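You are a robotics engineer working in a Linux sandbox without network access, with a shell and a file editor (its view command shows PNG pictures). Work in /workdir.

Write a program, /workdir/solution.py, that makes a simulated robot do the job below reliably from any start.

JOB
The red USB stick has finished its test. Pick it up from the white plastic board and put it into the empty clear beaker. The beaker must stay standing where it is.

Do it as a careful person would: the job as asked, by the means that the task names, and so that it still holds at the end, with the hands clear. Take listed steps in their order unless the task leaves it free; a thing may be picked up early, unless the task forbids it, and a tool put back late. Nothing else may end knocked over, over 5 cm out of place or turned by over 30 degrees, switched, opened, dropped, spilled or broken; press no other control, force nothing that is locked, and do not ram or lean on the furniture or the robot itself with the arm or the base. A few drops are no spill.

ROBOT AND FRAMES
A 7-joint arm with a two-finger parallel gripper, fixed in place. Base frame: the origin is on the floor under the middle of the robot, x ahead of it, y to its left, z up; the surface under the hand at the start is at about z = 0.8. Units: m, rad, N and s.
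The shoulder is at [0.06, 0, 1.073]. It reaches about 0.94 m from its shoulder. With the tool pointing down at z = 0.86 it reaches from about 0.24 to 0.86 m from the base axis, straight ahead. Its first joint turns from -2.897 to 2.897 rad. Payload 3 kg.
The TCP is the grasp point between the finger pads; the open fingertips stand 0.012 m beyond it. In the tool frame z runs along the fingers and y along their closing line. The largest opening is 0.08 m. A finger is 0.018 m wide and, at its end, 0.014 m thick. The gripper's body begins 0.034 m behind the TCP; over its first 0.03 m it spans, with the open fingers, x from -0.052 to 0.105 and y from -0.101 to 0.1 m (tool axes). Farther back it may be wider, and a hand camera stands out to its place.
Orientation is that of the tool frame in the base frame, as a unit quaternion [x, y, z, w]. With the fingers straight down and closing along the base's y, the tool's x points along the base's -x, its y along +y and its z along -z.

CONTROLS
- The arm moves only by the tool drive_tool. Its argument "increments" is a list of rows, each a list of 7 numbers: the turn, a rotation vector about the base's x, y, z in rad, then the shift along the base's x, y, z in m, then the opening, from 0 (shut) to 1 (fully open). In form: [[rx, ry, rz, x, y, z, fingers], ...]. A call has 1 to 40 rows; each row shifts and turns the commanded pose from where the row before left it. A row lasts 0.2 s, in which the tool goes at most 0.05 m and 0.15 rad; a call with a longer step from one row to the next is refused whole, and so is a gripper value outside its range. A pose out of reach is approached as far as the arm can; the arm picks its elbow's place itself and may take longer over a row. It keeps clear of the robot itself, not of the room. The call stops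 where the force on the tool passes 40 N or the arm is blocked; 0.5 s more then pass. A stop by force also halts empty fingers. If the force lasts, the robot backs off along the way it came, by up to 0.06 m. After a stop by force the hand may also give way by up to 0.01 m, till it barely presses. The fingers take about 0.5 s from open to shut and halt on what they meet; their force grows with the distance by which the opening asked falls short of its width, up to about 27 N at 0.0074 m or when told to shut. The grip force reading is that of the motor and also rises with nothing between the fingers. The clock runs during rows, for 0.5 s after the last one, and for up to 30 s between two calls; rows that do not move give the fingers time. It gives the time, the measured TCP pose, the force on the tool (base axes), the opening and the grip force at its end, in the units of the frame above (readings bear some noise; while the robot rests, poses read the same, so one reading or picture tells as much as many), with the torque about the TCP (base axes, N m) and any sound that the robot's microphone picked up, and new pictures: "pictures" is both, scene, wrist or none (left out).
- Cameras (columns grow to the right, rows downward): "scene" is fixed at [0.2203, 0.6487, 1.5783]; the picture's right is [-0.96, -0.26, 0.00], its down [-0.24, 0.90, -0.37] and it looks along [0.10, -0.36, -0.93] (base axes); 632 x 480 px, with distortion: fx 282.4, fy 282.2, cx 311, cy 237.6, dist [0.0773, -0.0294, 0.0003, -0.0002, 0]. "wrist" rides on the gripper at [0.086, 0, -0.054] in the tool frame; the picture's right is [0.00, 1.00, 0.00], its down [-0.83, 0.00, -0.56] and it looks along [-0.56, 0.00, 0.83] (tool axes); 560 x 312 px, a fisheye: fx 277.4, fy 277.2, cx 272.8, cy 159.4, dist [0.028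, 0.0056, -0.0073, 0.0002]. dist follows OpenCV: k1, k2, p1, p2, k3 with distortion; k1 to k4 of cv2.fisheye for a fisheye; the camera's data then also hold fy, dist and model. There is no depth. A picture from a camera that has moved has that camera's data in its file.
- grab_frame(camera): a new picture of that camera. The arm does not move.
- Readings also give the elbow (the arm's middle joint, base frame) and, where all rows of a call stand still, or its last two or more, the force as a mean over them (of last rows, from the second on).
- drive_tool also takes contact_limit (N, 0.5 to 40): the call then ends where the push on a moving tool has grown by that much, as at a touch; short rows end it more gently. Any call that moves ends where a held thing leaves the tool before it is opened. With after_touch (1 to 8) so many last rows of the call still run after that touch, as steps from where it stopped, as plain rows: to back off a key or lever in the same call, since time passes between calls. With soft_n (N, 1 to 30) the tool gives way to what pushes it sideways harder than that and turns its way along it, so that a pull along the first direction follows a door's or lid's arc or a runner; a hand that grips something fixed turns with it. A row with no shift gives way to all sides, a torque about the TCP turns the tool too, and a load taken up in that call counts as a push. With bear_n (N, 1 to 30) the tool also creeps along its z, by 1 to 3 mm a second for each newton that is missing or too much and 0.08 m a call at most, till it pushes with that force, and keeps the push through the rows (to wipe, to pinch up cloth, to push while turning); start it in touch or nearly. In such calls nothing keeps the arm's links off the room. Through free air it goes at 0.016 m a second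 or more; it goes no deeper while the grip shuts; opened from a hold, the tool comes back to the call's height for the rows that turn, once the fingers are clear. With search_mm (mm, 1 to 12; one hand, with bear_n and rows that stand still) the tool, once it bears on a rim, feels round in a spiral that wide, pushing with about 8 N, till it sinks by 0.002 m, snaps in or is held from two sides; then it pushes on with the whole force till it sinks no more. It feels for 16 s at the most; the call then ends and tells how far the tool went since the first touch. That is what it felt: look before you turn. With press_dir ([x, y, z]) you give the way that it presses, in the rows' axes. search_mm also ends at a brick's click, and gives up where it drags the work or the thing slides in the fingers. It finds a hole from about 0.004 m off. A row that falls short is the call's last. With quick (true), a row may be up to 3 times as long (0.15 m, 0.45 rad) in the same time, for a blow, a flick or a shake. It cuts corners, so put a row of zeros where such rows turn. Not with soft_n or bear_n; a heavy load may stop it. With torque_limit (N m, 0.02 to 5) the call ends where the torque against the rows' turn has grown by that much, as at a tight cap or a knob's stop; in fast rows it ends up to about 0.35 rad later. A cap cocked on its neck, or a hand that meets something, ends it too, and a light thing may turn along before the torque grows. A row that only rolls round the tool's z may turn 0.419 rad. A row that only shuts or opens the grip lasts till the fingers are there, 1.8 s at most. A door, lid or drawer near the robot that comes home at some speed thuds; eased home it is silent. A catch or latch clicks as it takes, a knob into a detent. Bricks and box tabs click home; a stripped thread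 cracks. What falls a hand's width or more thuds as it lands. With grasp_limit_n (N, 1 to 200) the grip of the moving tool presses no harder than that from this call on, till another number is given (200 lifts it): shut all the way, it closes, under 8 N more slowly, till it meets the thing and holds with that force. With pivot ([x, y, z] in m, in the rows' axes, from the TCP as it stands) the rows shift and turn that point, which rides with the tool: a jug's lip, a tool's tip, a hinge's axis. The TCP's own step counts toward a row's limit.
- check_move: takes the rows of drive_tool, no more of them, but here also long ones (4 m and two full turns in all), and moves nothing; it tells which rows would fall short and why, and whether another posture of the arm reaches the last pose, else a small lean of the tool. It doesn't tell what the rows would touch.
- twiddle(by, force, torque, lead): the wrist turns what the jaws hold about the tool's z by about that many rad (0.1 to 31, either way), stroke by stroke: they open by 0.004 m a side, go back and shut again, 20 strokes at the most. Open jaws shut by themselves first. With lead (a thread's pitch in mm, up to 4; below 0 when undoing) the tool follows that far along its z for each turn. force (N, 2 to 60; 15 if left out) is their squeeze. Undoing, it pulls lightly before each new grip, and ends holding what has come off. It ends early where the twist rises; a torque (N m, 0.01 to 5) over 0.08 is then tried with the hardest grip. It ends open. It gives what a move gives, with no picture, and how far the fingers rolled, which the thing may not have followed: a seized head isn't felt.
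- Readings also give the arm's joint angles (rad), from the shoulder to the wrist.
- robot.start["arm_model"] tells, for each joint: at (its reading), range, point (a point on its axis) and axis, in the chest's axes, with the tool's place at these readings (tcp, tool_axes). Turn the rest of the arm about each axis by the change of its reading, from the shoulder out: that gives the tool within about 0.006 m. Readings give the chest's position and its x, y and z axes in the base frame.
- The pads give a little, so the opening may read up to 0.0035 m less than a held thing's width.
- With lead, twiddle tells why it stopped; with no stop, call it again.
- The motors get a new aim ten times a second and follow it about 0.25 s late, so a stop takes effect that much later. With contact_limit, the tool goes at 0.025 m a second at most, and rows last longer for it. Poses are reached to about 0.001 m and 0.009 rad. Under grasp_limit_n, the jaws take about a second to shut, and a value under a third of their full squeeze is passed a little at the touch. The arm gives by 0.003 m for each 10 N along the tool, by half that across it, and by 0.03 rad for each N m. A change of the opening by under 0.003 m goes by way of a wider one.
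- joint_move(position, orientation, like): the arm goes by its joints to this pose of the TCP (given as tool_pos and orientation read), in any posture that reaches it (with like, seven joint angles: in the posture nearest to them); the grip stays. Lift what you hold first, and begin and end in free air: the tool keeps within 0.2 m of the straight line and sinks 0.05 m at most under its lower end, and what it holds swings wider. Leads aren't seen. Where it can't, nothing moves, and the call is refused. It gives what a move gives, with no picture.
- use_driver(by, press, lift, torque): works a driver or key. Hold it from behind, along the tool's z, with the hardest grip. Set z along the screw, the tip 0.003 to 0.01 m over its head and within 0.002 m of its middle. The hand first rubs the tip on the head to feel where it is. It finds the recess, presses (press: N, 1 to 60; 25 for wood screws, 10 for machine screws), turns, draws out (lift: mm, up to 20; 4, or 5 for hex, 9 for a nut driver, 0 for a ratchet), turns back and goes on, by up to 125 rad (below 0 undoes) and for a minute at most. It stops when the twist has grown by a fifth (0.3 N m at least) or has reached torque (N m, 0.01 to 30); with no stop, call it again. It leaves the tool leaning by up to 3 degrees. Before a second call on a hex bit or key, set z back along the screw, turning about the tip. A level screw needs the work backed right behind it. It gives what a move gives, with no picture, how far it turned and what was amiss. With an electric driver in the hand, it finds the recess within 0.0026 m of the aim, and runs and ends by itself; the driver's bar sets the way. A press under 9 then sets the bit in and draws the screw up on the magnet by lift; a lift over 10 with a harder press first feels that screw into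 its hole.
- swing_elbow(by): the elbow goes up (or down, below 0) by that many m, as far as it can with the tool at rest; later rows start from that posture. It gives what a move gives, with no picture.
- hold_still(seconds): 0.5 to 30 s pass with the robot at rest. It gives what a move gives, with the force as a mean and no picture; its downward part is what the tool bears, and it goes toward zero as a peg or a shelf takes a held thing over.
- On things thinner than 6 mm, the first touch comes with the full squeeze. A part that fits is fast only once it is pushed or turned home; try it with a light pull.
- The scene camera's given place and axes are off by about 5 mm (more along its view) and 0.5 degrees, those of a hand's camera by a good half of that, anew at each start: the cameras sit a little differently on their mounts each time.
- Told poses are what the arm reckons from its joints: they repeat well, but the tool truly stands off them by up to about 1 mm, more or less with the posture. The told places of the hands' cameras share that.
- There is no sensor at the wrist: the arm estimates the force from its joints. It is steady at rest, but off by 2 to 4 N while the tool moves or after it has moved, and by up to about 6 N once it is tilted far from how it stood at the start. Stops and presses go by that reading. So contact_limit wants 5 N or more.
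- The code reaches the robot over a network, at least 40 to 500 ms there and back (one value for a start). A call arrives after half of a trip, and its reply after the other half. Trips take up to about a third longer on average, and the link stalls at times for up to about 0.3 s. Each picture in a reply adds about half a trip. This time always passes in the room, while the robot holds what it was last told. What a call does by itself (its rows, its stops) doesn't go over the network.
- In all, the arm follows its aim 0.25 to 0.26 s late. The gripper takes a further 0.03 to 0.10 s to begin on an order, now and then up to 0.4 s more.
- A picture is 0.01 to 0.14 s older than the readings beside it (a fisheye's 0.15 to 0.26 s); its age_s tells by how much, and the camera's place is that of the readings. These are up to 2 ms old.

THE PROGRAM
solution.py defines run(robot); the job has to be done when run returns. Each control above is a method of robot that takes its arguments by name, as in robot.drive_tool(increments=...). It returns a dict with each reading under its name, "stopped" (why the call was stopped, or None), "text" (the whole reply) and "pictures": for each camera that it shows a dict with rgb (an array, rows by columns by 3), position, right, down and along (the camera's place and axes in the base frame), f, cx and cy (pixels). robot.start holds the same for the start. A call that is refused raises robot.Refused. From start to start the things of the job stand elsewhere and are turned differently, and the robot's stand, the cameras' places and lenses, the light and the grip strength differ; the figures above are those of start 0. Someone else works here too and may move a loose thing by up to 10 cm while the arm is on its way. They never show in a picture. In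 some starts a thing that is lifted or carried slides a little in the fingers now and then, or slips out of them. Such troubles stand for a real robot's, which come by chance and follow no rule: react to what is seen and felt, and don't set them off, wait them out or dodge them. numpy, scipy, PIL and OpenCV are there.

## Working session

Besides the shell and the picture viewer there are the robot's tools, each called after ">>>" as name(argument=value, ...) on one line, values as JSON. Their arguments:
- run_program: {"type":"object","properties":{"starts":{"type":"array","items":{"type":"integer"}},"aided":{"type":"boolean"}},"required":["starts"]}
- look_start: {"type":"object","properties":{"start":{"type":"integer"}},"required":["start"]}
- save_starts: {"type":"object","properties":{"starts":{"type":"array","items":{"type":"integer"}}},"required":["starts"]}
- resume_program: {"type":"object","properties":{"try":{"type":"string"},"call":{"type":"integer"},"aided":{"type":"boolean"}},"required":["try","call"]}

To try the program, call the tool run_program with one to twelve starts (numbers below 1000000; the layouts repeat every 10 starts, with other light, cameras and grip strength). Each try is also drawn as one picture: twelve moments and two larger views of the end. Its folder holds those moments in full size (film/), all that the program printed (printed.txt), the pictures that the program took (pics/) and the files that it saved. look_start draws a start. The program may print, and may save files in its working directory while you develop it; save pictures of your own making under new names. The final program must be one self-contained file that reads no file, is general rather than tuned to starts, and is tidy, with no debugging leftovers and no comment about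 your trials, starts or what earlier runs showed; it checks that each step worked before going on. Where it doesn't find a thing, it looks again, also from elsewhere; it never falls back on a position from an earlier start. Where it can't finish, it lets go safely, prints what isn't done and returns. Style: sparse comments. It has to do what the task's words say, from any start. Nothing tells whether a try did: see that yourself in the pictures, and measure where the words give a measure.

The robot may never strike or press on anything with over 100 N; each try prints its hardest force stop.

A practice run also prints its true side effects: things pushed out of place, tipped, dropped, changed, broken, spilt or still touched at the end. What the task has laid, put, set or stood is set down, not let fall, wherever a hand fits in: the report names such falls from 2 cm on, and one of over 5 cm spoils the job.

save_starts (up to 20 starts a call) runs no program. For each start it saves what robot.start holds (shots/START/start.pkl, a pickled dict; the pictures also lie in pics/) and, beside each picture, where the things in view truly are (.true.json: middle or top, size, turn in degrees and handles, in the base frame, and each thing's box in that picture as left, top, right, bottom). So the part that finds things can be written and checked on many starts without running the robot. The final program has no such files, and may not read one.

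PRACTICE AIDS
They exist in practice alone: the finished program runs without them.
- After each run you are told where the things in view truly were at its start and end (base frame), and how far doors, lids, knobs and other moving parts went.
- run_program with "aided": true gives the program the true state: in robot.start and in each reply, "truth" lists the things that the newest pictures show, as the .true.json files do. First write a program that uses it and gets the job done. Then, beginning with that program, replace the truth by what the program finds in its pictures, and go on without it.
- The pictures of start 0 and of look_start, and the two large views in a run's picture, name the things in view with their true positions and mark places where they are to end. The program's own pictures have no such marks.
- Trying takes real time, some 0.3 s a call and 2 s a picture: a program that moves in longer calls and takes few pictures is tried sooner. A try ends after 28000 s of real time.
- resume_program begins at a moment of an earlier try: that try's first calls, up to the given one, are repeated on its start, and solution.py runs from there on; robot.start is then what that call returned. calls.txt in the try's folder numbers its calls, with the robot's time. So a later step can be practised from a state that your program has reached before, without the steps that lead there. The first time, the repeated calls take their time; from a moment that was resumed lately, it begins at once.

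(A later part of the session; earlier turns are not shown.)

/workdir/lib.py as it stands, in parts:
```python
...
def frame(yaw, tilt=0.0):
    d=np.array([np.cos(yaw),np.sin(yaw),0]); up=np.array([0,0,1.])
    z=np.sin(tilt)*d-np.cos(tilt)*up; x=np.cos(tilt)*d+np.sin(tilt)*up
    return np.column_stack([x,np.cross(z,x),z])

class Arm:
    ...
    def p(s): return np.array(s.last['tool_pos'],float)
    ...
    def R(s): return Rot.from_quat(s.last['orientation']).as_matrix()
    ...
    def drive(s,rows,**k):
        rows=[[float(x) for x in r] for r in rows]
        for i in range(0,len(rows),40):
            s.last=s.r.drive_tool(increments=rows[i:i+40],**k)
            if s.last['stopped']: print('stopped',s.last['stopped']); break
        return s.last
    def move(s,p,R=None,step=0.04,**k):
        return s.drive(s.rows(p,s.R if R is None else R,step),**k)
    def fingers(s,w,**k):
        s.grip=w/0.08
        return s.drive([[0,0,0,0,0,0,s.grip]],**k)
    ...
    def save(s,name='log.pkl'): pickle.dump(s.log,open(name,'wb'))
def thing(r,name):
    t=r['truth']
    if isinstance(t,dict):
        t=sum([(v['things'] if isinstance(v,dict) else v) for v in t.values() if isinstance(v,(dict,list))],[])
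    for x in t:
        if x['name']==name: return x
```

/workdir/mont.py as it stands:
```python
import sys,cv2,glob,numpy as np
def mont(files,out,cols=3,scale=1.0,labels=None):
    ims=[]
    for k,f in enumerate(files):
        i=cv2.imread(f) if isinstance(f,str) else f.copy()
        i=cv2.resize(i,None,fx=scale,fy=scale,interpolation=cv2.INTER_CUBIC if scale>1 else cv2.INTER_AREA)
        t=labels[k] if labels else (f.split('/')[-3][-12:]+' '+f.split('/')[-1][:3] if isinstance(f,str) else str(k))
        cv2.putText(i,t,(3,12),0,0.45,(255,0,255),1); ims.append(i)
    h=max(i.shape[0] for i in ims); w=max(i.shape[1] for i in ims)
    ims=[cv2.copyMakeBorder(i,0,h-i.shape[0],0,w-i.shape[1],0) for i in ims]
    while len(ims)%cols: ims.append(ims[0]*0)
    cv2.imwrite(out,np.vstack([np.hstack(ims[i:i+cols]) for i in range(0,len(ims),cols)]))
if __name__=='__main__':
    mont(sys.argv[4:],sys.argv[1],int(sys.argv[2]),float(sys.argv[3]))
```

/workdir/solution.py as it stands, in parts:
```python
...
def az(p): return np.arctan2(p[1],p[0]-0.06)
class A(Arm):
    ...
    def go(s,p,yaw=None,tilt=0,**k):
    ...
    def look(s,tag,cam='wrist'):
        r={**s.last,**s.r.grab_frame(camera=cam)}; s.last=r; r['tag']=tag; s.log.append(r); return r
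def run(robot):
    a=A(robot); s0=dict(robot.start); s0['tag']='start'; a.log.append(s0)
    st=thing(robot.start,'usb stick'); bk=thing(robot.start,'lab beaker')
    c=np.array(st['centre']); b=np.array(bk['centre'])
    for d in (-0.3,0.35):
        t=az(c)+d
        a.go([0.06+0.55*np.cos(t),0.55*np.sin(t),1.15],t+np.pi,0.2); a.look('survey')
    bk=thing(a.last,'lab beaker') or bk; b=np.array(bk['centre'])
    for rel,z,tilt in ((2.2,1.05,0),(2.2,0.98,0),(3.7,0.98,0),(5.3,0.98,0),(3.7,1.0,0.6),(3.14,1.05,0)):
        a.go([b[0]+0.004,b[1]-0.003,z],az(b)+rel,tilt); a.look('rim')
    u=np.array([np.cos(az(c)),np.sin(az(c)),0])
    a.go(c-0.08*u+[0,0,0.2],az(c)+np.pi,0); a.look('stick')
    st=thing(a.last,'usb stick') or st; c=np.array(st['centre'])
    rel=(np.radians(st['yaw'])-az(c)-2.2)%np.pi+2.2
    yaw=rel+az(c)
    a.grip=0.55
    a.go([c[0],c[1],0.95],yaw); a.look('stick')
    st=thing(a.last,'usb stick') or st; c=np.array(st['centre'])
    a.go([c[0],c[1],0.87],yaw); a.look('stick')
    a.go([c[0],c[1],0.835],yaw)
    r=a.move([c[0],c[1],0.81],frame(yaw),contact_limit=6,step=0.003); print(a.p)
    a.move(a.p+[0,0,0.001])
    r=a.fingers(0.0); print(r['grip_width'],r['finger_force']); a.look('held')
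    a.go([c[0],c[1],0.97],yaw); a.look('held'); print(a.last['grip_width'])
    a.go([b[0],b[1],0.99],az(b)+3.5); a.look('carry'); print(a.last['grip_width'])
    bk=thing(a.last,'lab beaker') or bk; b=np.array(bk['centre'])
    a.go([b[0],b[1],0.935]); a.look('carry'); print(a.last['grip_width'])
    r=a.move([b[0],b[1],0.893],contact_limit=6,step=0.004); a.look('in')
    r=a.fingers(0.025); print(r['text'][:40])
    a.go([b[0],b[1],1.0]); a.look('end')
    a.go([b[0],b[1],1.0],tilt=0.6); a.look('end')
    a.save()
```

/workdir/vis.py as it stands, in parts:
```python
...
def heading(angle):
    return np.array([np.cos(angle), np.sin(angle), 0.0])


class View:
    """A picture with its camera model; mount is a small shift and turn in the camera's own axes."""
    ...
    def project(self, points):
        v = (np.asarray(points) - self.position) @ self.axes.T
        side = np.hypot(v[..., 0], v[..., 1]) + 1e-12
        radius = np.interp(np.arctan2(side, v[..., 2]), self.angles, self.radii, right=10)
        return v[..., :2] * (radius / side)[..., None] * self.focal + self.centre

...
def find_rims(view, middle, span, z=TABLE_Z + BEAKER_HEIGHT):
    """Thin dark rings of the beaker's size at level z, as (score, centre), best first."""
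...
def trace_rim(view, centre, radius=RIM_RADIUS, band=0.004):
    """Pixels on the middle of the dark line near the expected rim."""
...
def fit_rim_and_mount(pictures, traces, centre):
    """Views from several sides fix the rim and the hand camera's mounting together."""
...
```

View /workdir/v/a.png

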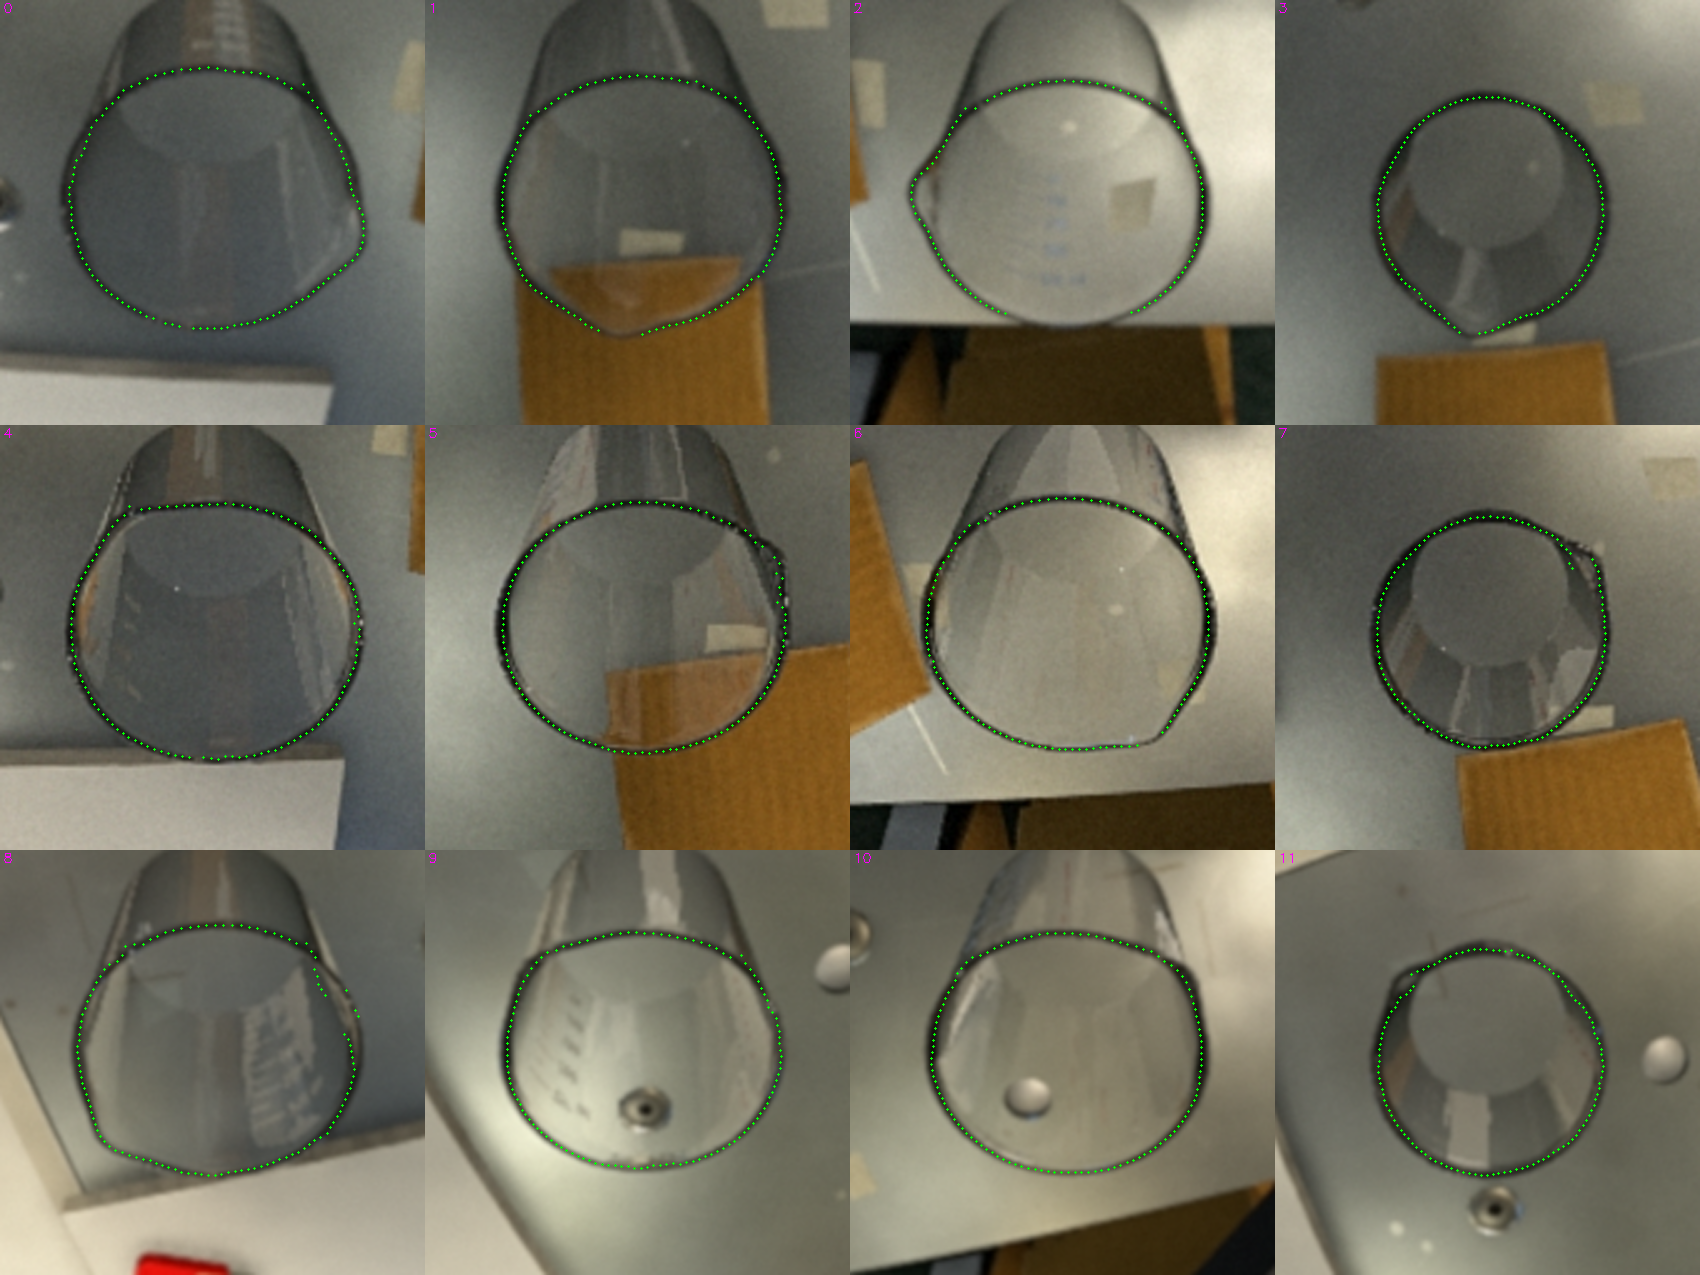

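```bash
cd /workdir; python3 - <<'EOF'
s=open('solution.py').read()
head=s[:s.index('def run(robot):')]
head=head.replace("r={**s.last,**s.r.grab_frame(camera=cam)}; s.last=r;","r=s.drive([[0,0,0,0,0,0,s.grip]]*2,pictures=cam);")
open('devhead.py','w').write(head)
open('solution.py','w').write(head+'''
def run(robot):
    a=A(robot); s0=dict(robot.start); s0['tag']='start'; a.log.append(s0)
    st=thing(robot.start,'usb stick'); bk=thing(robot.start,'lab beaker')
    c=np.array(st['centre']); b=np.array(bk['centre'])
    for rel,z,tilt in ((2.1,0.98,0),(3.7,0.98,0),(5.3,0.98,0),(3.7,1.0,0.6)):
        a.go([b[0],b[1],z],az(b)+rel,tilt); a.look('rim')
    def held(tag):
        r=a.look(tag); t=thing(r,'usb stick')
        if t: print(tag,r['t'],r['grip_width'],(a.R.T@(np.array(t['centre'])-a.p)*1000).round(0),round((t['yaw']-np.degrees(a.yaw)+90)%180-90),t['tilt'])
        else: print(tag,r['t'],r['grip_width'],'unseen')
    for k in range(2):
        a.grip=0.6
        for h in (0.97,0.87,0.87,0.87,0.87):
            rel=(np.radians(st['yaw'])-az(c)-2.2)%np.pi+2.2; yaw=rel+az(c)
            a.go([c[0],c[1],h],yaw); a.look('stick')
            st=thing(a.last,'usb stick') or st; old=c; c=np.array(st['centre'])
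            if h<0.9 and np.linalg.norm(old-c)<0.002: break
        if np.hypot(c[0]-0.06,c[1])>0.8: print('far'); break
        a.go([c[0],c[1],0.830],yaw)
        r=a.move([c[0],c[1],0.818],frame(yaw),contact_limit=5,step=0.001); print(a.p[2])
        a.move(a.p+[0,0,0.001])
        r=a.fingers(0.0); held('held')
        a.go([c[0],c[1],0.97],yaw); held('lifted')
        a.go([b[0],b[1],0.97],az(b)+3.5); held('carry')
        bk=thing(a.last,'lab beaker') or bk; b=np.array(bk['centre'])
        a.go([b[0],b[1],0.925]); held('over')
        if a.last['grip_width']<0.01: break
        r=a.move([b[0],b[1],0.893],contact_limit=6,step=0.003); held('in')
        r=a.fingers(0.025)
        a.go([b[0],b[1],1.0],tilt=0.6); a.look('end')
        break
    a.save()
''')
EOF
```

```text
(no output)
```

>>> run_program(starts=[22,25,27,33,36,38,39,42], aided=true)

```text
start 22: the program crashed; ended at 43 s after 22 calls; force stops 0; side effects: none; picture: runs/005_start22/film.png
truly, at the start (base frame, m): usb stick middle [0.233, 0.625, 0.817], turned -167.0 degrees; lab beaker middle [0.017, 0.519, 0.847], turned 53.0 degrees
truly, at the end (base frame, m): usb stick middle [0.177, 0.597, 0.817], turned 175.0 degrees; lab beaker middle [0.017, 0.519, 0.847], turned 53.0 degrees; white plastic board middle [0.287, 0.647, 0.806], turned 45.0 degrees; folded cardboard strip middle [-0.129, 0.636, 0.852], turned 47.0 degrees; red test lead middle [0.396, 0.39, 0.803]; control pendant middle [0.418, 0.841, 0.82], turned 49.0 degrees
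truly, parts that move: pendant minus key slides from 0 (shut) to 2 (open) mm: -0 at the start, -0 to -0 on the way, -0 at the end; emergency stop button slides from 0 (shut) to 5 (open) mm: 0 at the start, 0 to 0 on the way, 0 at the end; pendant reverse key slides from 0 (shut) to 2 (open) mm: -0 at the start, -0 to -0 on the way, -0 at the end; pendant run key slides from 0 (shut) to 2 (open) mm: -0 at the start, -0 to -0 on the way, -0 at the end; pendant stop key slides from 0 (shut) to 2 (open) mm: -0 at the start, -0 to -0 on the way, -0 at the end; pendant plus key slides from 0 (shut) to 2 (open) mm: -0 at the start, -0 to -0 on the way, -0 at the end; pendant power key slides from 0 (shut) to 2 (open) mm: -0 at the start, -0 to -0 on the way, -0 at the end
stopped stopped in row 8: the force on the tool changed by as much as was asked; the commanded pose now lies on the row's line, as far along as the tool got
0.8253
held 34.7 0.0189 [0. 0. 9.] 0 0
lifted 37.8 0.0189 [ 1. -0.  9.] 0 0
stopped stopped in row 9: the held thing left the tool; the commanded pose is now the measured one
go [0.017 0.519 0.97 ] 3.5 0 err 0.0984 0.554 [1.086, 0.183, 0.414, 2.129, -0.096, 0.845, -1.009] [-0.8, -0.5, -0.8]
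carry 41.8 0.0 [ 41. -67. 153.] 60 0
Traceback (most recent call last):
  File "solution.py", line 48, in run
    a.go([b[0],b[1],0.925]); held('over')
    ~~~~^^^^^^^^^^^^^^^^^^^
  File "solution.py", line 16, in go
    r=s.drive(rows,**k)
  File "/workdir/lib.py", line 23, in drive
    s.last=s.r.drive_tool(increments=rows[i:i+40],**k)
           ~~~~~~~~~~~~~~^^^^^^^^^^^^^^^^^^^^^^^^^^^^^
Refused: row 1 steps farther than a row can; nothing moved

start 25: the program ran to its end; ended at 44 s after 28 calls; force stops 0; side effects: none; picture: runs/005_start25/film.png
truly, at the start (base frame, m): usb stick middle [0.289, 0.694, 0.817], turned -15.0 degrees; lab beaker middle [-0.011, 0.504, 0.847], turned 7.0 degrees; red test lead middle [0.361, 0.425, 0.803]; crimp pin middle [0.169, 0.332, 0.803], turned -157.0 degrees; white plastic board middle [0.252, 0.682, 0.806], turned 45.0 degrees; camera target plate middle [0.445, 0.68, 0.813], turned 44.0 degrees
truly, at the end (base frame, m): usb stick middle [-0.011, 0.504, 0.808], turned -61.0 degrees; lab beaker middle [-0.012, 0.503, 0.847], turned 7.0 degrees; folded cardboard strip middle [-0.164, 0.672, 0.852], turned 47.0 degrees; crimp pin middle [0.169, 0.332, 0.803], turned -157.0 degrees; white plastic board middle [0.252, 0.682, 0.806], turned 45.0 degrees; red test lead middle [0.361, 0.425, 0.803]
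truly, parts that move: pendant reverse key slides from 0 (shut) to 2 (open) mm: -0 at the start, -0 to -0 on the way, -0 at the end; pendant minus key slides from 0 (shut) to 2 (open) mm: -0 at the start, -0 to -0 on the way, -0 at the end; pendant stop key slides from 0 (shut) to 2 (open) mm: -0 at the start, -0 to -0 on the way, -0 at the end; pendant run key slides from 0 (shut) to 2 (open) mm: -0 at the start, -0 to -0 on the way, -0 at the end; emergency stop button slides from 0 (shut) to 5 (open) mm: 0 at the start, 0 to 0 on the way, 0 at the end; pendant power key slides from 0 (shut) to 2 (open) mm: -0 at the start, -0 to -0 on the way, -0 at the end; pendant plus key slides from 0 (shut) to 2 (open) mm: -0 at the start, -0 to -0 on the way, -0 at the end
stopped stopped in row 8: the force on the tool changed by as much as was asked; the commanded pose now lies on the row's line, as far along as the tool got
0.8252
held 28.8 0.0185 [-0.  0.  9.] 0 0
lifted 31.2 0.0185 [-1.  0.  9.] 0 1
carry 34.7 0.0185 [-1.  0.  9.] 0 0
over 36.7 0.0185 [-0.  0.  9.] 0 0
in 40.5 0.0185 [-0. -0.  9.] 0 0

start 27: the program ran to its end; ended at 56 s after 30 calls; force stops 0; side effects: none; picture: runs/005_start27/film.png
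truly, at the start (base frame, m): usb stick middle [0.226, 0.671, 0.817], turned -155.0 degrees; lab beaker middle [-0.01, 0.502, 0.847], turned 1.0 degrees; folded cardboard strip middle [-0.235, 0.672, 0.852], turned 48.0 degrees
truly, at the end (base frame, m): usb stick middle [-0.008, 0.5, 0.808], turned -59.0 degrees; lab beaker middle [-0.011, 0.502, 0.847], turned 1.0 degrees; crimp pin middle [0.098, 0.332, 0.803], turned -157.0 degrees; folded cardboard strip middle [-0.235, 0.672, 0.852], turned 48.0 degrees; white plastic board middle [0.181, 0.682, 0.806], turned 45.0 degrees; red test lead middle [0.29, 0.425, 0.803]
truly, parts that move: pendant reverse key slides from 0 (shut) to 2 (open) mm: -0 at the start, -0 to -0 on the way, -0 at the end; pendant stop key slides from 0 (shut) to 2 (open) mm: -0 at the start, -0 to -0 on the way, -0 at the end; pendant minus key slides from 0 (shut) to 2 (open) mm: -0 at the start, -0 to -0 on the way, -0 at the end; pendant run key slides from 0 (shut) to 2 (open) mm: -0 at the start, -0 to -0 on the way, -0 at the end; pendant power key slides from 0 (shut) to 2 (open) mm: -0 at the start, -0 to -0 on the way, -0 at the end; emergency stop button slides from 0 (shut) to 5 (open) mm: 0 at the start, 0 to 0 on the way, 0 at the end; pendant plus key slides from 0 (shut) to 2 (open) mm: -0 at the start, -0 to -0 on the way, -0 at the end
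stopped stopped in row 9: the force on the tool changed by as much as was asked; the commanded pose now lies on the row's line, as far along as the tool got
0.8244
held 36.1 0.0189 [-1.  0.  9.] 0 0
lifted 39.0 0.0189 [-0.  0.  8.] 0 0
carry 43.9 0.0189 [-1. -0.  8.] 0 0
over 46.4 0.0189 [-1.  0.  9.] 0 0
in 50.9 0.0189 [-1.  0.  9.] 0 0

start 33: the program ran to its end; ended at 48 s after 30 calls; force stops 0; side effects: none; picture: runs/005_start33/film.png
truly, at the start (base frame, m): usb stick middle [0.254, 0.52, 0.817], turned -73.0 degrees; lab beaker middle [0.109, 0.445, 0.847], turned 159.0 degrees; folded cardboard strip middle [-0.164, 0.672, 0.852], turned 48.0 degrees
truly, at the end (base frame, m): usb stick middle [0.108, 0.445, 0.808], turned -76.0 degrees; lab beaker middle [0.109, 0.445, 0.847], turned 159.0 degrees; crimp pin middle [0.169, 0.332, 0.803], turned -157.0 degrees; red test lead middle [0.361, 0.425, 0.803]; white plastic board middle [0.251, 0.682, 0.806], turned 45.0 degrees; folded cardboard strip middle [-0.164, 0.672, 0.852], turned 48.0 degrees
truly, parts that move: pendant reverse key slides from 0 (shut) to 2 (open) mm: -0 at the start, -0 to -0 on the way, -0 at the end; pendant stop key slides from 0 (shut) to 2 (open) mm: -0 at the start, -0 to -0 on the way, -0 at the end; pendant power key slides from 0 (shut) to 2 (open) mm: -0 at the start, -0 to -0 on the way, -0 at the end; pendant run key slides from 0 (shut) to 2 (open) mm: -0 at the start, -0 to -0 on the way, -0 at the end
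stopped stopped in row 8: the force on the tool changed by as much as was asked; the commanded pose now lies on the row's line, as far along as the tool got
0.8258
held 32.5 0.0187 [ 0.  0. 10.] 0 0
lifted 34.9 0.0187 [-0.  0. 10.] 0 0
carry 37.9 0.0187 [-0.  1.  9.] 0 0
over 39.9 0.0187 [-0.  1.  9.] 0 0
in 43.7 0.0187 [ 0.  1. 10.] 0 0

start 36: the program ran to its end; ended at 59 s after 30 calls; force stops 0; side effects: none; picture: runs/005_start36/film.png
truly, at the start (base frame, m): usb stick middle [0.644, 0.287, 0.817], turned -37.0 degrees; lab beaker middle [0.363, 0.458, 0.847], turned -101.0 degrees; red test lead middle [0.556, 0.095, 0.803]; crimp pin middle [0.354, 0.165, 0.803], turned 158.0 degrees
truly, at the end (base frame, m): usb stick middle [0.363, 0.457, 0.808], turned 77.0 degrees; lab beaker middle [0.363, 0.458, 0.847], turned -101.0 degrees; folded cardboard strip middle [0.359, 0.641, 0.852], turned 3.0 degrees; crimp pin middle [0.354, 0.165, 0.803], turned 158.0 degrees; white plastic board middle [0.66, 0.354, 0.806], turned 0.0 degrees
truly, parts that move: pendant reverse key slides from 0 (shut) to 2 (open) mm: -0 at the start, -0 to -0 on the way, -0 at the end; pendant stop key slides from 0 (shut) to 2 (open) mm: -0 at the start, -0 to -0 on the way, -0 at the end; pendant minus key slides from 0 (shut) to 2 (open) mm: -0 at the start, -0 to -0 on the way, -0 at the end; pendant run key slides from 0 (shut) to 2 (open) mm: -0 at the start, -0 to -0 on the way, -0 at the end; pendant power key slides from 0 (shut) to 2 (open) mm: -0 at the start, -0 to -0 on the way, -0 at the end; emergency stop button slides from 0 (shut) to 5 (open) mm: 0 at the start, 0 to 0 on the way, 0 at the end; pendant plus key slides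 from 0 (shut) to 2 (open) mm: -0 at the start, -0 to -0 on the way, -0 at the end
stopped stopped in row 9: the force on the tool changed by as much as was asked; the commanded pose now lies on the row's line, as far along as the tool got
0.8256
held 40.5 0.0187 [-1. -1. 10.] 0 0
lifted 43.3 0.0187 [ 0. -1.  9.] 0 0
carry 48.4 0.0187 [1. 0. 9.] 0 0
over 50.7 0.0187 [ 1. -1.  9.] 0 0
in 54.8 0.0187 [ 1. -0. 10.] 0 0

start 38: the program ran to its end; ended at 50 s after 28 calls; force stops 0; side effects: none; picture: runs/005_start38/film.png
truly, at the start (base frame, m): usb stick middle [0.237, 0.636, 0.817], turned -46.0 degrees; lab beaker middle [-0.003, 0.664, 0.847], turned 139.0 degrees
truly, at the end (base frame, m): usb stick middle [-0.005, 0.663, 0.808], turned -64.0 degrees; lab beaker middle [-0.002, 0.664, 0.847], turned 140.0 degrees; folded cardboard strip middle [-0.164, 0.743, 0.852], turned 47.0 degrees; white plastic board middle [0.252, 0.753, 0.806], turned 45.0 degrees; crimp pin middle [0.169, 0.403, 0.803], turned -157.0 degrees; red test lead middle [0.361, 0.496, 0.803]
truly, parts that move: pendant reverse key slides from 0 (shut) to 2 (open) mm: -0 at the start, -0 to -0 on the way, -0 at the end; pendant minus key slides from 0 (shut) to 2 (open) mm: -0 at the start, -0 to -0 on the way, -0 at the end; pendant stop key slides from 0 (shut) to 2 (open) mm: -0 at the start, -0 to -0 on the way, -0 at the end; pendant run key slides from 0 (shut) to 2 (open) mm: -0 at the start, -0 to -0 on the way, -0 at the end; pendant power key slides from 0 (shut) to 2 (open) mm: -0 at the start, -0 to -0 on the way, -0 at the end; emergency stop button slides from 0 (shut) to 5 (open) mm: 0 at the start, 0 to 0 on the way, 0 at the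 end; pendant plus key slides from 0 (shut) to 2 (open) mm: -0 at the start, -0 to -0 on the way, -0 at the end
stopped stopped in row 8: the force on the tool changed by as much as was asked; the commanded pose now lies on the row's line, as far along as the tool got
0.8247
held 31.6 0.0187 [0. 0. 9.] 0 0
lifted 34.5 0.0187 [1. 1. 8.] 0 0
carry 38.0 0.0187 [1. 0. 9.] 0 0
over 40.5 0.0187 [1. 1. 9.] 0 0
in 44.7 0.0187 [1. 0. 9.] 0 0

start 39: the program ran to its end; ended at 56 s after 30 calls; force stops 0; side effects: none; picture: runs/005_start39/film.png
truly, at the start (base frame, m): usb stick middle [0.662, 0.266, 0.817], turned -101.0 degrees; lab beaker middle [0.389, 0.416, 0.847], turned 31.0 degrees; crimp pin middle [0.354, 0.115, 0.803], turned 158.0 degrees; red test lead middle [0.556, 0.045, 0.803]
truly, at the end (base frame, m): usb stick middle [0.39, 0.416, 0.808], turned -108.0 degrees; lab beaker middle [0.389, 0.416, 0.847], turned 30.0 degrees; folded cardboard strip middle [0.359, 0.591, 0.852], turned 3.0 degrees; white plastic board middle [0.66, 0.304, 0.806], turned 0.0 degrees; crimp pin middle [0.354, 0.115, 0.803], turned 158.0 degrees
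truly, parts that move: pendant reverse key slides from 0 (shut) to 2 (open) mm: -0 at the start, -0 to -0 on the way, -0 at the end; pendant minus key slides from 0 (shut) to 2 (open) mm: -0 at the start, -0 to -0 on the way, -0 at the end; pendant stop key slides from 0 (shut) to 2 (open) mm: -0 at the start, -0 to -0 on the way, -0 at the end; pendant run key slides from 0 (shut) to 2 (open) mm: -0 at the start, -0 to -0 on the way, -0 at the end; emergency stop button slides from 0 (shut) to 5 (open) mm: 0 at the start, 0 to 0 on the way, 0 at the end; pendant power key slides from 0 (shut) to 2 (open) mm: -0 at the start, -0 to -0 on the way, -0 at the end; pendant plus key slides from 0 (shut) to 2 (open) mm: -0 at the start, -0 to -0 on the way, -0 at the end
stopped stopped in row 9: the force on the tool changed by as much as was asked; the commanded pose now lies on the row's line, as far along as the tool got
0.8246
held 37.2 0.0186 [-0. -1.  9.] 0 0
lifted 40.2 0.0186 [-0. -0.  8.] 0 1
carry 44.0 0.0186 [-0.  0.  8.] 0 0
over 46.6 0.0186 [-0. -0.  9.] 0 0
in 51.0 0.0186 [-1. -0.  8.] 0 0

start 42: the program crashed; ended at 9 s after 5 calls; force stops 0; side effects: none; picture: runs/005_start42/film.png
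truly, at the start (base frame, m): usb stick middle [0.233, 0.625, 0.817], turned -167.0 degrees; lab beaker middle [0.017, 0.519, 0.847], turned 53.0 degrees
truly, at the end (base frame, m): usb stick middle [0.233, 0.625, 0.817], turned -167.0 degrees; lab beaker middle [0.017, 0.519, 0.847], turned 53.0 degrees; folded cardboard strip middle [-0.129, 0.636, 0.852], turned 48.0 degrees; crimp pin middle [0.204, 0.297, 0.803], turned -157.0 degrees; white plastic board middle [0.287, 0.647, 0.806], turned 45.0 degrees; red test lead middle [0.396, 0.39, 0.803]
go [0.017 0.519 0.98 ] 2.1 0 err 0.0114 0.022 [-0.124, -1.51, 1.316, 2.162, 1.375, 1.747, 0.241] [-0.2, -1.7, -0.1]
go [0.017 0.519 0.98 ] 3.7 0 err 0.0084 1.166 [-0.145, -1.587, 1.293, 2.166, 1.431, 1.805, -0.227] [-1.1, -0.5, 2.0]
Traceback (most recent call last):
  File "solution.py", line 28, in run
    a.go([b[0],b[1],z],az(b)+rel,tilt); a.look('rim')
    ~~~~^^^^^^^^^^^^^^^^^^^^^^^^^^^^^^
  File "solution.py", line 16, in go
    r=s.drive(rows,**k)
  File "/workdir/lib.py", line 23, in drive
    s.last=s.r.drive_tool(increments=rows[i:i+40],**k)
           ~~~~~~~~~~~~~~^^^^^^^^^^^^^^^^^^^^^^^^^^^^^
Refused: row 1 steps farther than a row can; nothing moved
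```

```bash
cd /workdir; cat runs/005_start42/pics/000_wrist.json | head -c 60; echo; cat runs/005_start42/calls.txt; python3 mont.py v/a.png 4 0.6 $(ls runs/005_start42/film/*.png | sed -n '1p;4p;6p;12p')
```

```text
{"position": [-0.2475, 0.3762, 1.2715], "right": [-0.0008, 1
1 3.4 s drive_tool
2 4.7 s drive_tool
3 6.8 s drive_tool
4 8.1 s drive_tool
```

View /workdir/v/a.png

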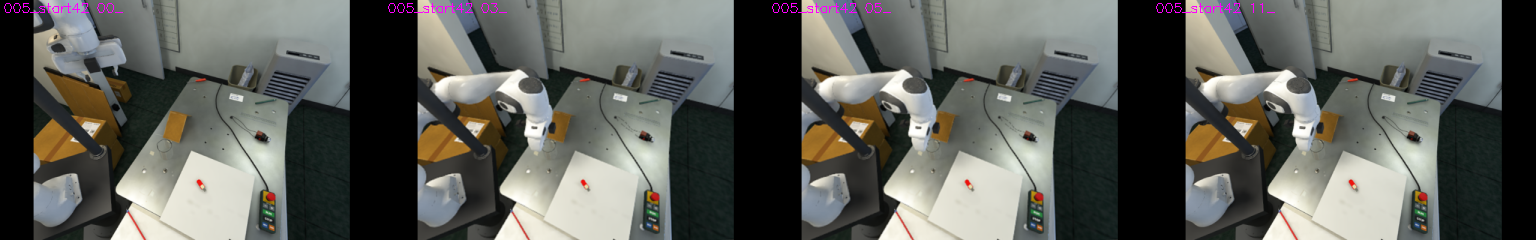

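>>> save_starts(starts=[40,41,42,43,44,45,46,47,48,49,50,51,52,53,54,55,56,57,58,59])

```text
shots/40: start.pkl, pics/000_scene.true.json, pics/000_wrist.true.json
shots/41: start.pkl, pics/000_scene.true.json, pics/000_wrist.true.json
shots/42: start.pkl, pics/000_scene.true.json, pics/000_wrist.true.json
shots/43: start.pkl, pics/000_scene.true.json, pics/000_wrist.true.json
shots/44: start.pkl, pics/000_scene.true.json, pics/000_wrist.true.json
shots/45: start.pkl, pics/000_scene.true.json, pics/000_wrist.true.json
shots/46: start.pkl, pics/000_scene.true.json, pics/000_wrist.true.json
shots/47: start.pkl, pics/000_scene.true.json, pics/000_wrist.true.json
shots/48: start.pkl, pics/000_scene.true.json, pics/000_wrist.true.json
shots/49: start.pkl, pics/000_scene.true.json, pics/000_wrist.true.json
shots/50: start.pkl, pics/000_scene.true.json, pics/000_wrist.true.json
shots/51: start.pkl, pics/000_scene.true.json, pics/000_wrist.true.json
shots/52: start.pkl, pics/000_scene.true.json, pics/000_wrist.true.json
shots/53: start.pkl, pics/000_scene.true.json, pics/000_wrist.true.json
shots/54: start.pkl, pics/000_scene.true.json, pics/000_wrist.true.json
shots/55: start.pkl, pics/000_scene.true.json, pics/000_wrist.true.json
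shots/56: start.pkl, pics/000_scene.true.json, pics/000_wrist.true.json
shots/57: start.pkl, pics/000_scene.true.json, pics/000_wrist.true.json
shots/58: start.pkl, pics/000_scene.true.json, pics/000_wrist.true.json
shots/59: start.pkl, pics/000_scene.true.json, pics/000_wrist.true.json
```

```bash
cd /workdir; python3 - <<'EOF'
import pickle,numpy as np
for s in list(range(20))+list(range(40,60)):
    d=pickle.load(open(f'shots/{s}/start.pkl','rb'))
    print(s,np.round(d['tool_pos'],2),np.round(d['joint angles'],1),np.round(d['elbow'],2),end=' | ' if s%2==0 else '\n')
import glob
for f in sorted(glob.glob('runs/005*/log.pkl')):
    L=pickle.load(open(f,'rb'))
    print(f[-10:-8],[np.round(L[i]['joint angles'],1).tolist() for i in (0,1,3)])
EOF
```

```text
0 [-0.05  0.46  1.15] [ 0.9 -0.4  0.8  2.2  0.3  1.3  1.6] [-0.03 -0.02  1.39] | 1 [-0.02  0.4   1.18] [ 1.2 -0.6  0.5  2.3  0.3  1.4  1.5] [-0.02 -0.08  1.38]
2 [0.42 0.28 1.2 ] [ 0.6 -0.3  0.   2.1  0.   1.4  0.7] [ 0.04 -0.01  1.4 ] | 3 [0.08 0.51 1.12] [ 1.2 -0.2  0.3  2.1  0.1  1.2  1.5] [0.04 0.04 1.4 ]
4 [-0.16  0.49  1.17] [ 1.2 -0.1  0.8  1.9  0.1  1.3  1.9] [0.02 0.04 1.39] | 5 [0.04 0.55 1.19] [ 1.4 -0.   0.2  1.8  0.   1.4  1.6] [0.06 0.07 1.39]
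6 [0.35 0.15 1.21] [ 0.3 -0.7  0.1  2.4  0.1  1.5  0.4] [-0.09 -0.05  1.36] | 7 [-0.04  0.39  1.18] [ 1.3 -0.6  0.4  2.3  0.2  1.4  1.6] [-0.01 -0.09  1.38]
8 [0.32 0.25 1.16] [ 0.8 -0.6 -0.   2.4 -0.   1.3  0.8] [-0.02 -0.09  1.38] | 9 [0.47 0.12 1.16] [ 0.3 -0.4  0.   2.3  0.   1.3  0.3] [ 0.01 -0.01  1.4 ]
10 [0.23 0.51 1.22] [ 1.2 -0.1  0.   1.8  0.   1.4  1.3] [0.08 0.06 1.39] | 11 [-0.12  0.42  1.19] [ 1.7 -0.3  0.2  2.1  0.1  1.3  1.9] [ 0.05 -0.03  1.4 ]
12 [-0.04  0.41  1.17] [ 1.2 -0.5  0.5  2.2  0.3  1.3  1.6] [-0.02 -0.07  1.38] | 13 [0.5  0.25 1.15] [ 0.5 -0.2  0.   2.1  0.   1.2  0.5] [0.08 0.01 1.4 ]
14 [-0.    0.48  1.12] [ 0.7 -0.4  0.9  2.2  0.3  1.2  1.5] [-0.03  0.    1.39] | 15 [0.24 0.49 1.13] [ 1.2 -0.1  0.   2.   0.   1.2  1.2] [0.08 0.04 1.4 ]
16 [0.41 0.13 1.21] [ 0.2 -0.6  0.1  2.3  0.   1.5  0.3] [-0.05 -0.02  1.38] | 17 [0.33 0.36 1.12] [ 0.9 -0.3  0.   2.3  0.   1.2  0.9] [ 0.05 -0.01  1.4 ]
18 [-0.13  0.48  1.15] [ 1.2 -0.2  0.7  2.   0.1  1.3  1.8] [0.01 0.02 1.4 ] | 19 [0.21 0.41 1.12] [ 1.2 -0.4  0.   2.3  0.   1.2  1.2] [ 0.05 -0.04  1.4 ]
40 [0.39 0.29 1.12] [ 0.7 -0.4  0.   2.3  0.   1.2  0.7] [ 0.03 -0.02  1.4 ] | 41 [-0.01  0.49  1.16] [ 0.7 -0.3  0.9  2.1  0.3  1.3  1.5] [-0.02  0.01  1.39]
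42 [-0.16  0.38  1.22] [ 0.6 -1.   0.9  2.   0.7  1.7  1.4] [-0.16 -0.08  1.3 ] | 43 [0.28 0.48 1.13] [ 1.1 -0.1  0.   2.   0.   1.2  1.1] [0.08 0.05 1.39]
44 [-0.14  0.39  1.22] [ 0.7 -0.9  0.9  2.1  0.7  1.7  1.4] [-0.15 -0.08  1.31] | 45 [0.03 0.43 1.22] [ 1.  -0.5  0.5  2.1  0.2  1.5  1.4] [-0.02 -0.05  1.38]
46 [0.29 0.41 1.13] [ 1.  -0.3  0.   2.2  0.   1.2  1.1] [ 0.06 -0.    1.4 ] | 47 [0.27 0.49 1.14] [ 1.2 -0.1  0.   2.   0.   1.2  1.2] [0.08 0.05 1.4 ]
48 [-0.21  0.35  1.2 ] [ 1.2 -0.6  0.8  2.1  0.4  1.5  1.9] [-0.04 -0.09  1.37] | 49 [0.49 0.08 1.14] [ 0.2 -0.4  0.   2.3  0.   1.2  0.2] [ 0.02 -0.01  1.4 ]
50 [0.38 0.21 1.12] [ 0.6 -0.5  0.   2.5  0.   1.2  0.6] [-0.02 -0.05  1.39] | 51 [0.15 0.47 1.14] [ 1.4 -0.2  0.   2.2  0.   1.2  1.4] [0.06 0.   1.4 ]
52 [0.24 0.47 1.18] [ 1.2 -0.2  0.   2.   0.   1.3  1.2] [0.07 0.02 1.4 ] | 53 [0.35 0.43 1.18] [ 1.  -0.1  0.   1.9  0.   1.3  1. ] [0.08 0.03 1.4 ]
54 [0.32 0.38 1.16] [ 1.  -0.3  0.   2.2  0.   1.3  1. ] [ 0.05 -0.01  1.4 ] | 55 [0.15 0.44 1.13] [ 1.4 -0.3  0.   2.3  0.   1.2  1.4] [ 0.05 -0.02  1.4 ]
56 [0.24 0.37 1.19] [ 1.3 -0.5 -0.2  2.2 -0.1  1.4  1.2] [ 0.05 -0.07  1.39] | 57 [-0.03  0.41  1.13] [ 1.1 -0.5  0.5  2.3  0.3  1.3  1.5] [-0.02 -0.06  1.38]
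58 [-0.22  0.35  1.15] [ 1.3 -0.5  0.8  2.2  0.4  1.3  1.9] [-0.03 -0.09  1.37] | 59 [0.26 0.36 1.18] [ 1.3 -0.5 -0.2  2.3 -0.1  1.4  1.1] [ 0.05 -0.08  1.39]
25 [[1.2, -0.1, 0.0, 1.9, 0.0, 1.3, 1.2], [1.4, 0.0, 0.3, 2.3, 0.0, 0.8, 1.0], [1.3, 0.0, 0.4, 2.3, -0.0, 0.8, -2.2]]
27 [[1.0, -0.2, 0.8, 2.2, 0.2, 1.2, 1.8], [1.0, -0.0, 0.7, 2.3, -0.0, 0.8, 1.0], [1.0, -0.0, 0.7, 2.3, 0.0, 0.8, -2.2]]
33 [[1.7, -0.4, 0.2, 2.2, 0.1, 1.4, 1.8], [1.5, -0.2, -0.1, 2.5, -0.0, 0.8, 1.1], [1.8, -0.2, -0.4, 2.5, -0.1, 0.8, -2.1]]
36 [[0.2, -0.4, 0.0, 2.2, 0.0, 1.3, 0.3], [0.5, 0.1, 0.5, 2.2, -0.1, 0.9, 1.1], [0.3, 0.2, 0.7, 2.2, -0.1, 0.9, -2.1]]
38 [[1.2, -0.6, 0.5, 2.2, 0.3, 1.4, 1.6], [1.2, 0.5, 0.5, 1.7, -0.3, 1.0, 1.2], [0.8, 0.7, 1.0, 1.7, -0.7, 1.2, -1.8]]
39 [[0.3, -0.7, 0.0, 2.6, 0.0, 1.3, 0.3], [0.4, 0.1, 0.5, 2.2, -0.0, 0.8, 1.1], [0.3, 0.1, 0.6, 2.2, -0.1, 0.8, -2.1]]
```

```bash
cd /workdir; cat > t3.py <<'EOF'
import pickle,glob
from vis import *
from lib import thing
from mont import mont
ims=[]
for f in sorted(glob.glob('runs/005*/log.pkl')):
    L=pickle.load(open(f,'rb')); bk=thing(L[0],'lab beaker'); b=np.array(bk['centre'])+0.002*heading(np.radians(bk['yaw']))
    R=[r for r in L if r['tag']=='rim']; rims=[r['pictures']['wrist'] for r in R]
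    for sel in ([0,1,2,3],[0,2,3],[0,2]):
        P=[rims[i] for i in sel]; cs=[find_rims(View(p),b,0.03)[0][1] for p in P]
        T=[trace_rim(View(p),c) for p,c in zip(P,cs)]
        c,r,m,q=fit_rim_and_mount(P,T,np.mean(cs,0))
        v=View(rims[1],m)
        print(f[-10:-8],sel,((c-[b[0],b[1],0.895])*1000).round(1),'r %.1f'%(r*1000),(m*1000).round(1),'%.2f'%q,v.project(R[1]['tool_pos']).round(1))
    for r in (R[1],[r for r in L if r['tag']=='stick'][-1]):
        ims.append(r['pictures']['wrist']['rgb'][205:,110:440,::-1])
mont(ims[:8],'v/a.png',2,2.4)
EOF
python3 t3.py
```

```text
25 [0, 1, 2, 3] [-0.4  1.4  4.1] r 33.3 [-0.4  1.5  0.1 -1.8  0.5 -1. ] 0.72 [276.8 268. ]
25 [0, 2, 3] [-0.4  1.4  3.6] r 33.3 [-0.5  1.3  0.  -1.7  0.5 -1. ] 0.70 [276.8 268.6]
25 [0, 2] [-0.3  1.4  2. ] r 33.4 [-0.5  0.5  0.9 -2.  -0.1 -0.3] 0.71 [276.8 271.7]
27 [0, 1, 2, 3] [-0.3  0.4  2. ] r 34.1 [-1.6  0.5  6.4 -2.7  1.8 -0.5] 0.78 [281.5 280.3]
27 [0, 2, 3] [0.1 0.6 0.2] r 34.3 [-1.7 -0.3  6.7 -1.6  2.5 -0.4] 0.72 [282.  282.3]
27 [0, 2] [0.1 0.5 1.7] r 35.4 [-1.9  0.6  1.1 -1.3  1.1 -0. ] 0.81 [281.7 273.5]
33 [0, 1, 2, 3] [ 1.6 -0.2  8.5] r 31.3 [ 2.   6.2  5.7  1.1 -1.4 -0.7] 0.82 [268.7 263. ]
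33 [0, 2, 3] [1.4 0.1 6.9] r 32.1 [ 2.1  4.8  0.5  2.2 -1.9  0.6] 0.62 [268.3 261. ]
33 [0, 2] [ 1.4 -0.1 -4. ] r 34.6 [ 2.1  0.6  1.2 -2.2 -1.8 -0.3] 0.82 [268.4 273.7]
36 [0, 1, 2, 3] [1.6 1.  3.3] r 33.4 [ 2.9  1.8  4.  -0.8 -5.5  4.8] 0.77 [265.4 273.6]
36 [0, 2, 3] [1.6 1.  2.8] r 33.6 [ 2.9  1.5  3.4 -0.2 -5.9  4.7] 0.78 [265.6 273.7]
36 [0, 2] [1.4 0.8 0.6] r 34.7 [ 3.2  0.5  1.  -1.  -2.4 -0.3] 0.75 [266.3 273.8]
38 [0, 1, 2, 3] [ 0.7 -1.9  5. ] r 32.8 [ 0.8  3.9  3.7 -0.6 -1.3 -0.6] 0.59 [267.9 268.5]
38 [0, 2, 3] [ 0.9 -1.9  4.5] r 32.6 [ 1.   3.1  3.5  0.8 -1.5  1.6] 0.72 [266.9 269.8]
38 [0, 2] [ 0.8 -1.9 -2.3] r 34.7 [ 0.9  0.6  1.2 -2.1 -1.2 -0.5] 0.78 [267.7 274.6]
39 [0, 1, 2, 3] [ 0.  -1.6  7.4] r 31.3 [-2.5  2.5  2.  -2.   1.6  0.2] 0.79 [283.2 269.5]
39 [0, 2, 3] [-0.  -1.7  6.8] r 31.4 [-2.6  2.   1.9 -1.3  1.2  0.8] 0.72 [283.3 270.2]
39 [0, 2] [ 0.4 -1.6  3.5] r 32.2 [-2.5  0.7  1.3 -1.7  1.7  0.1] 0.78 [283.  273.2]
```

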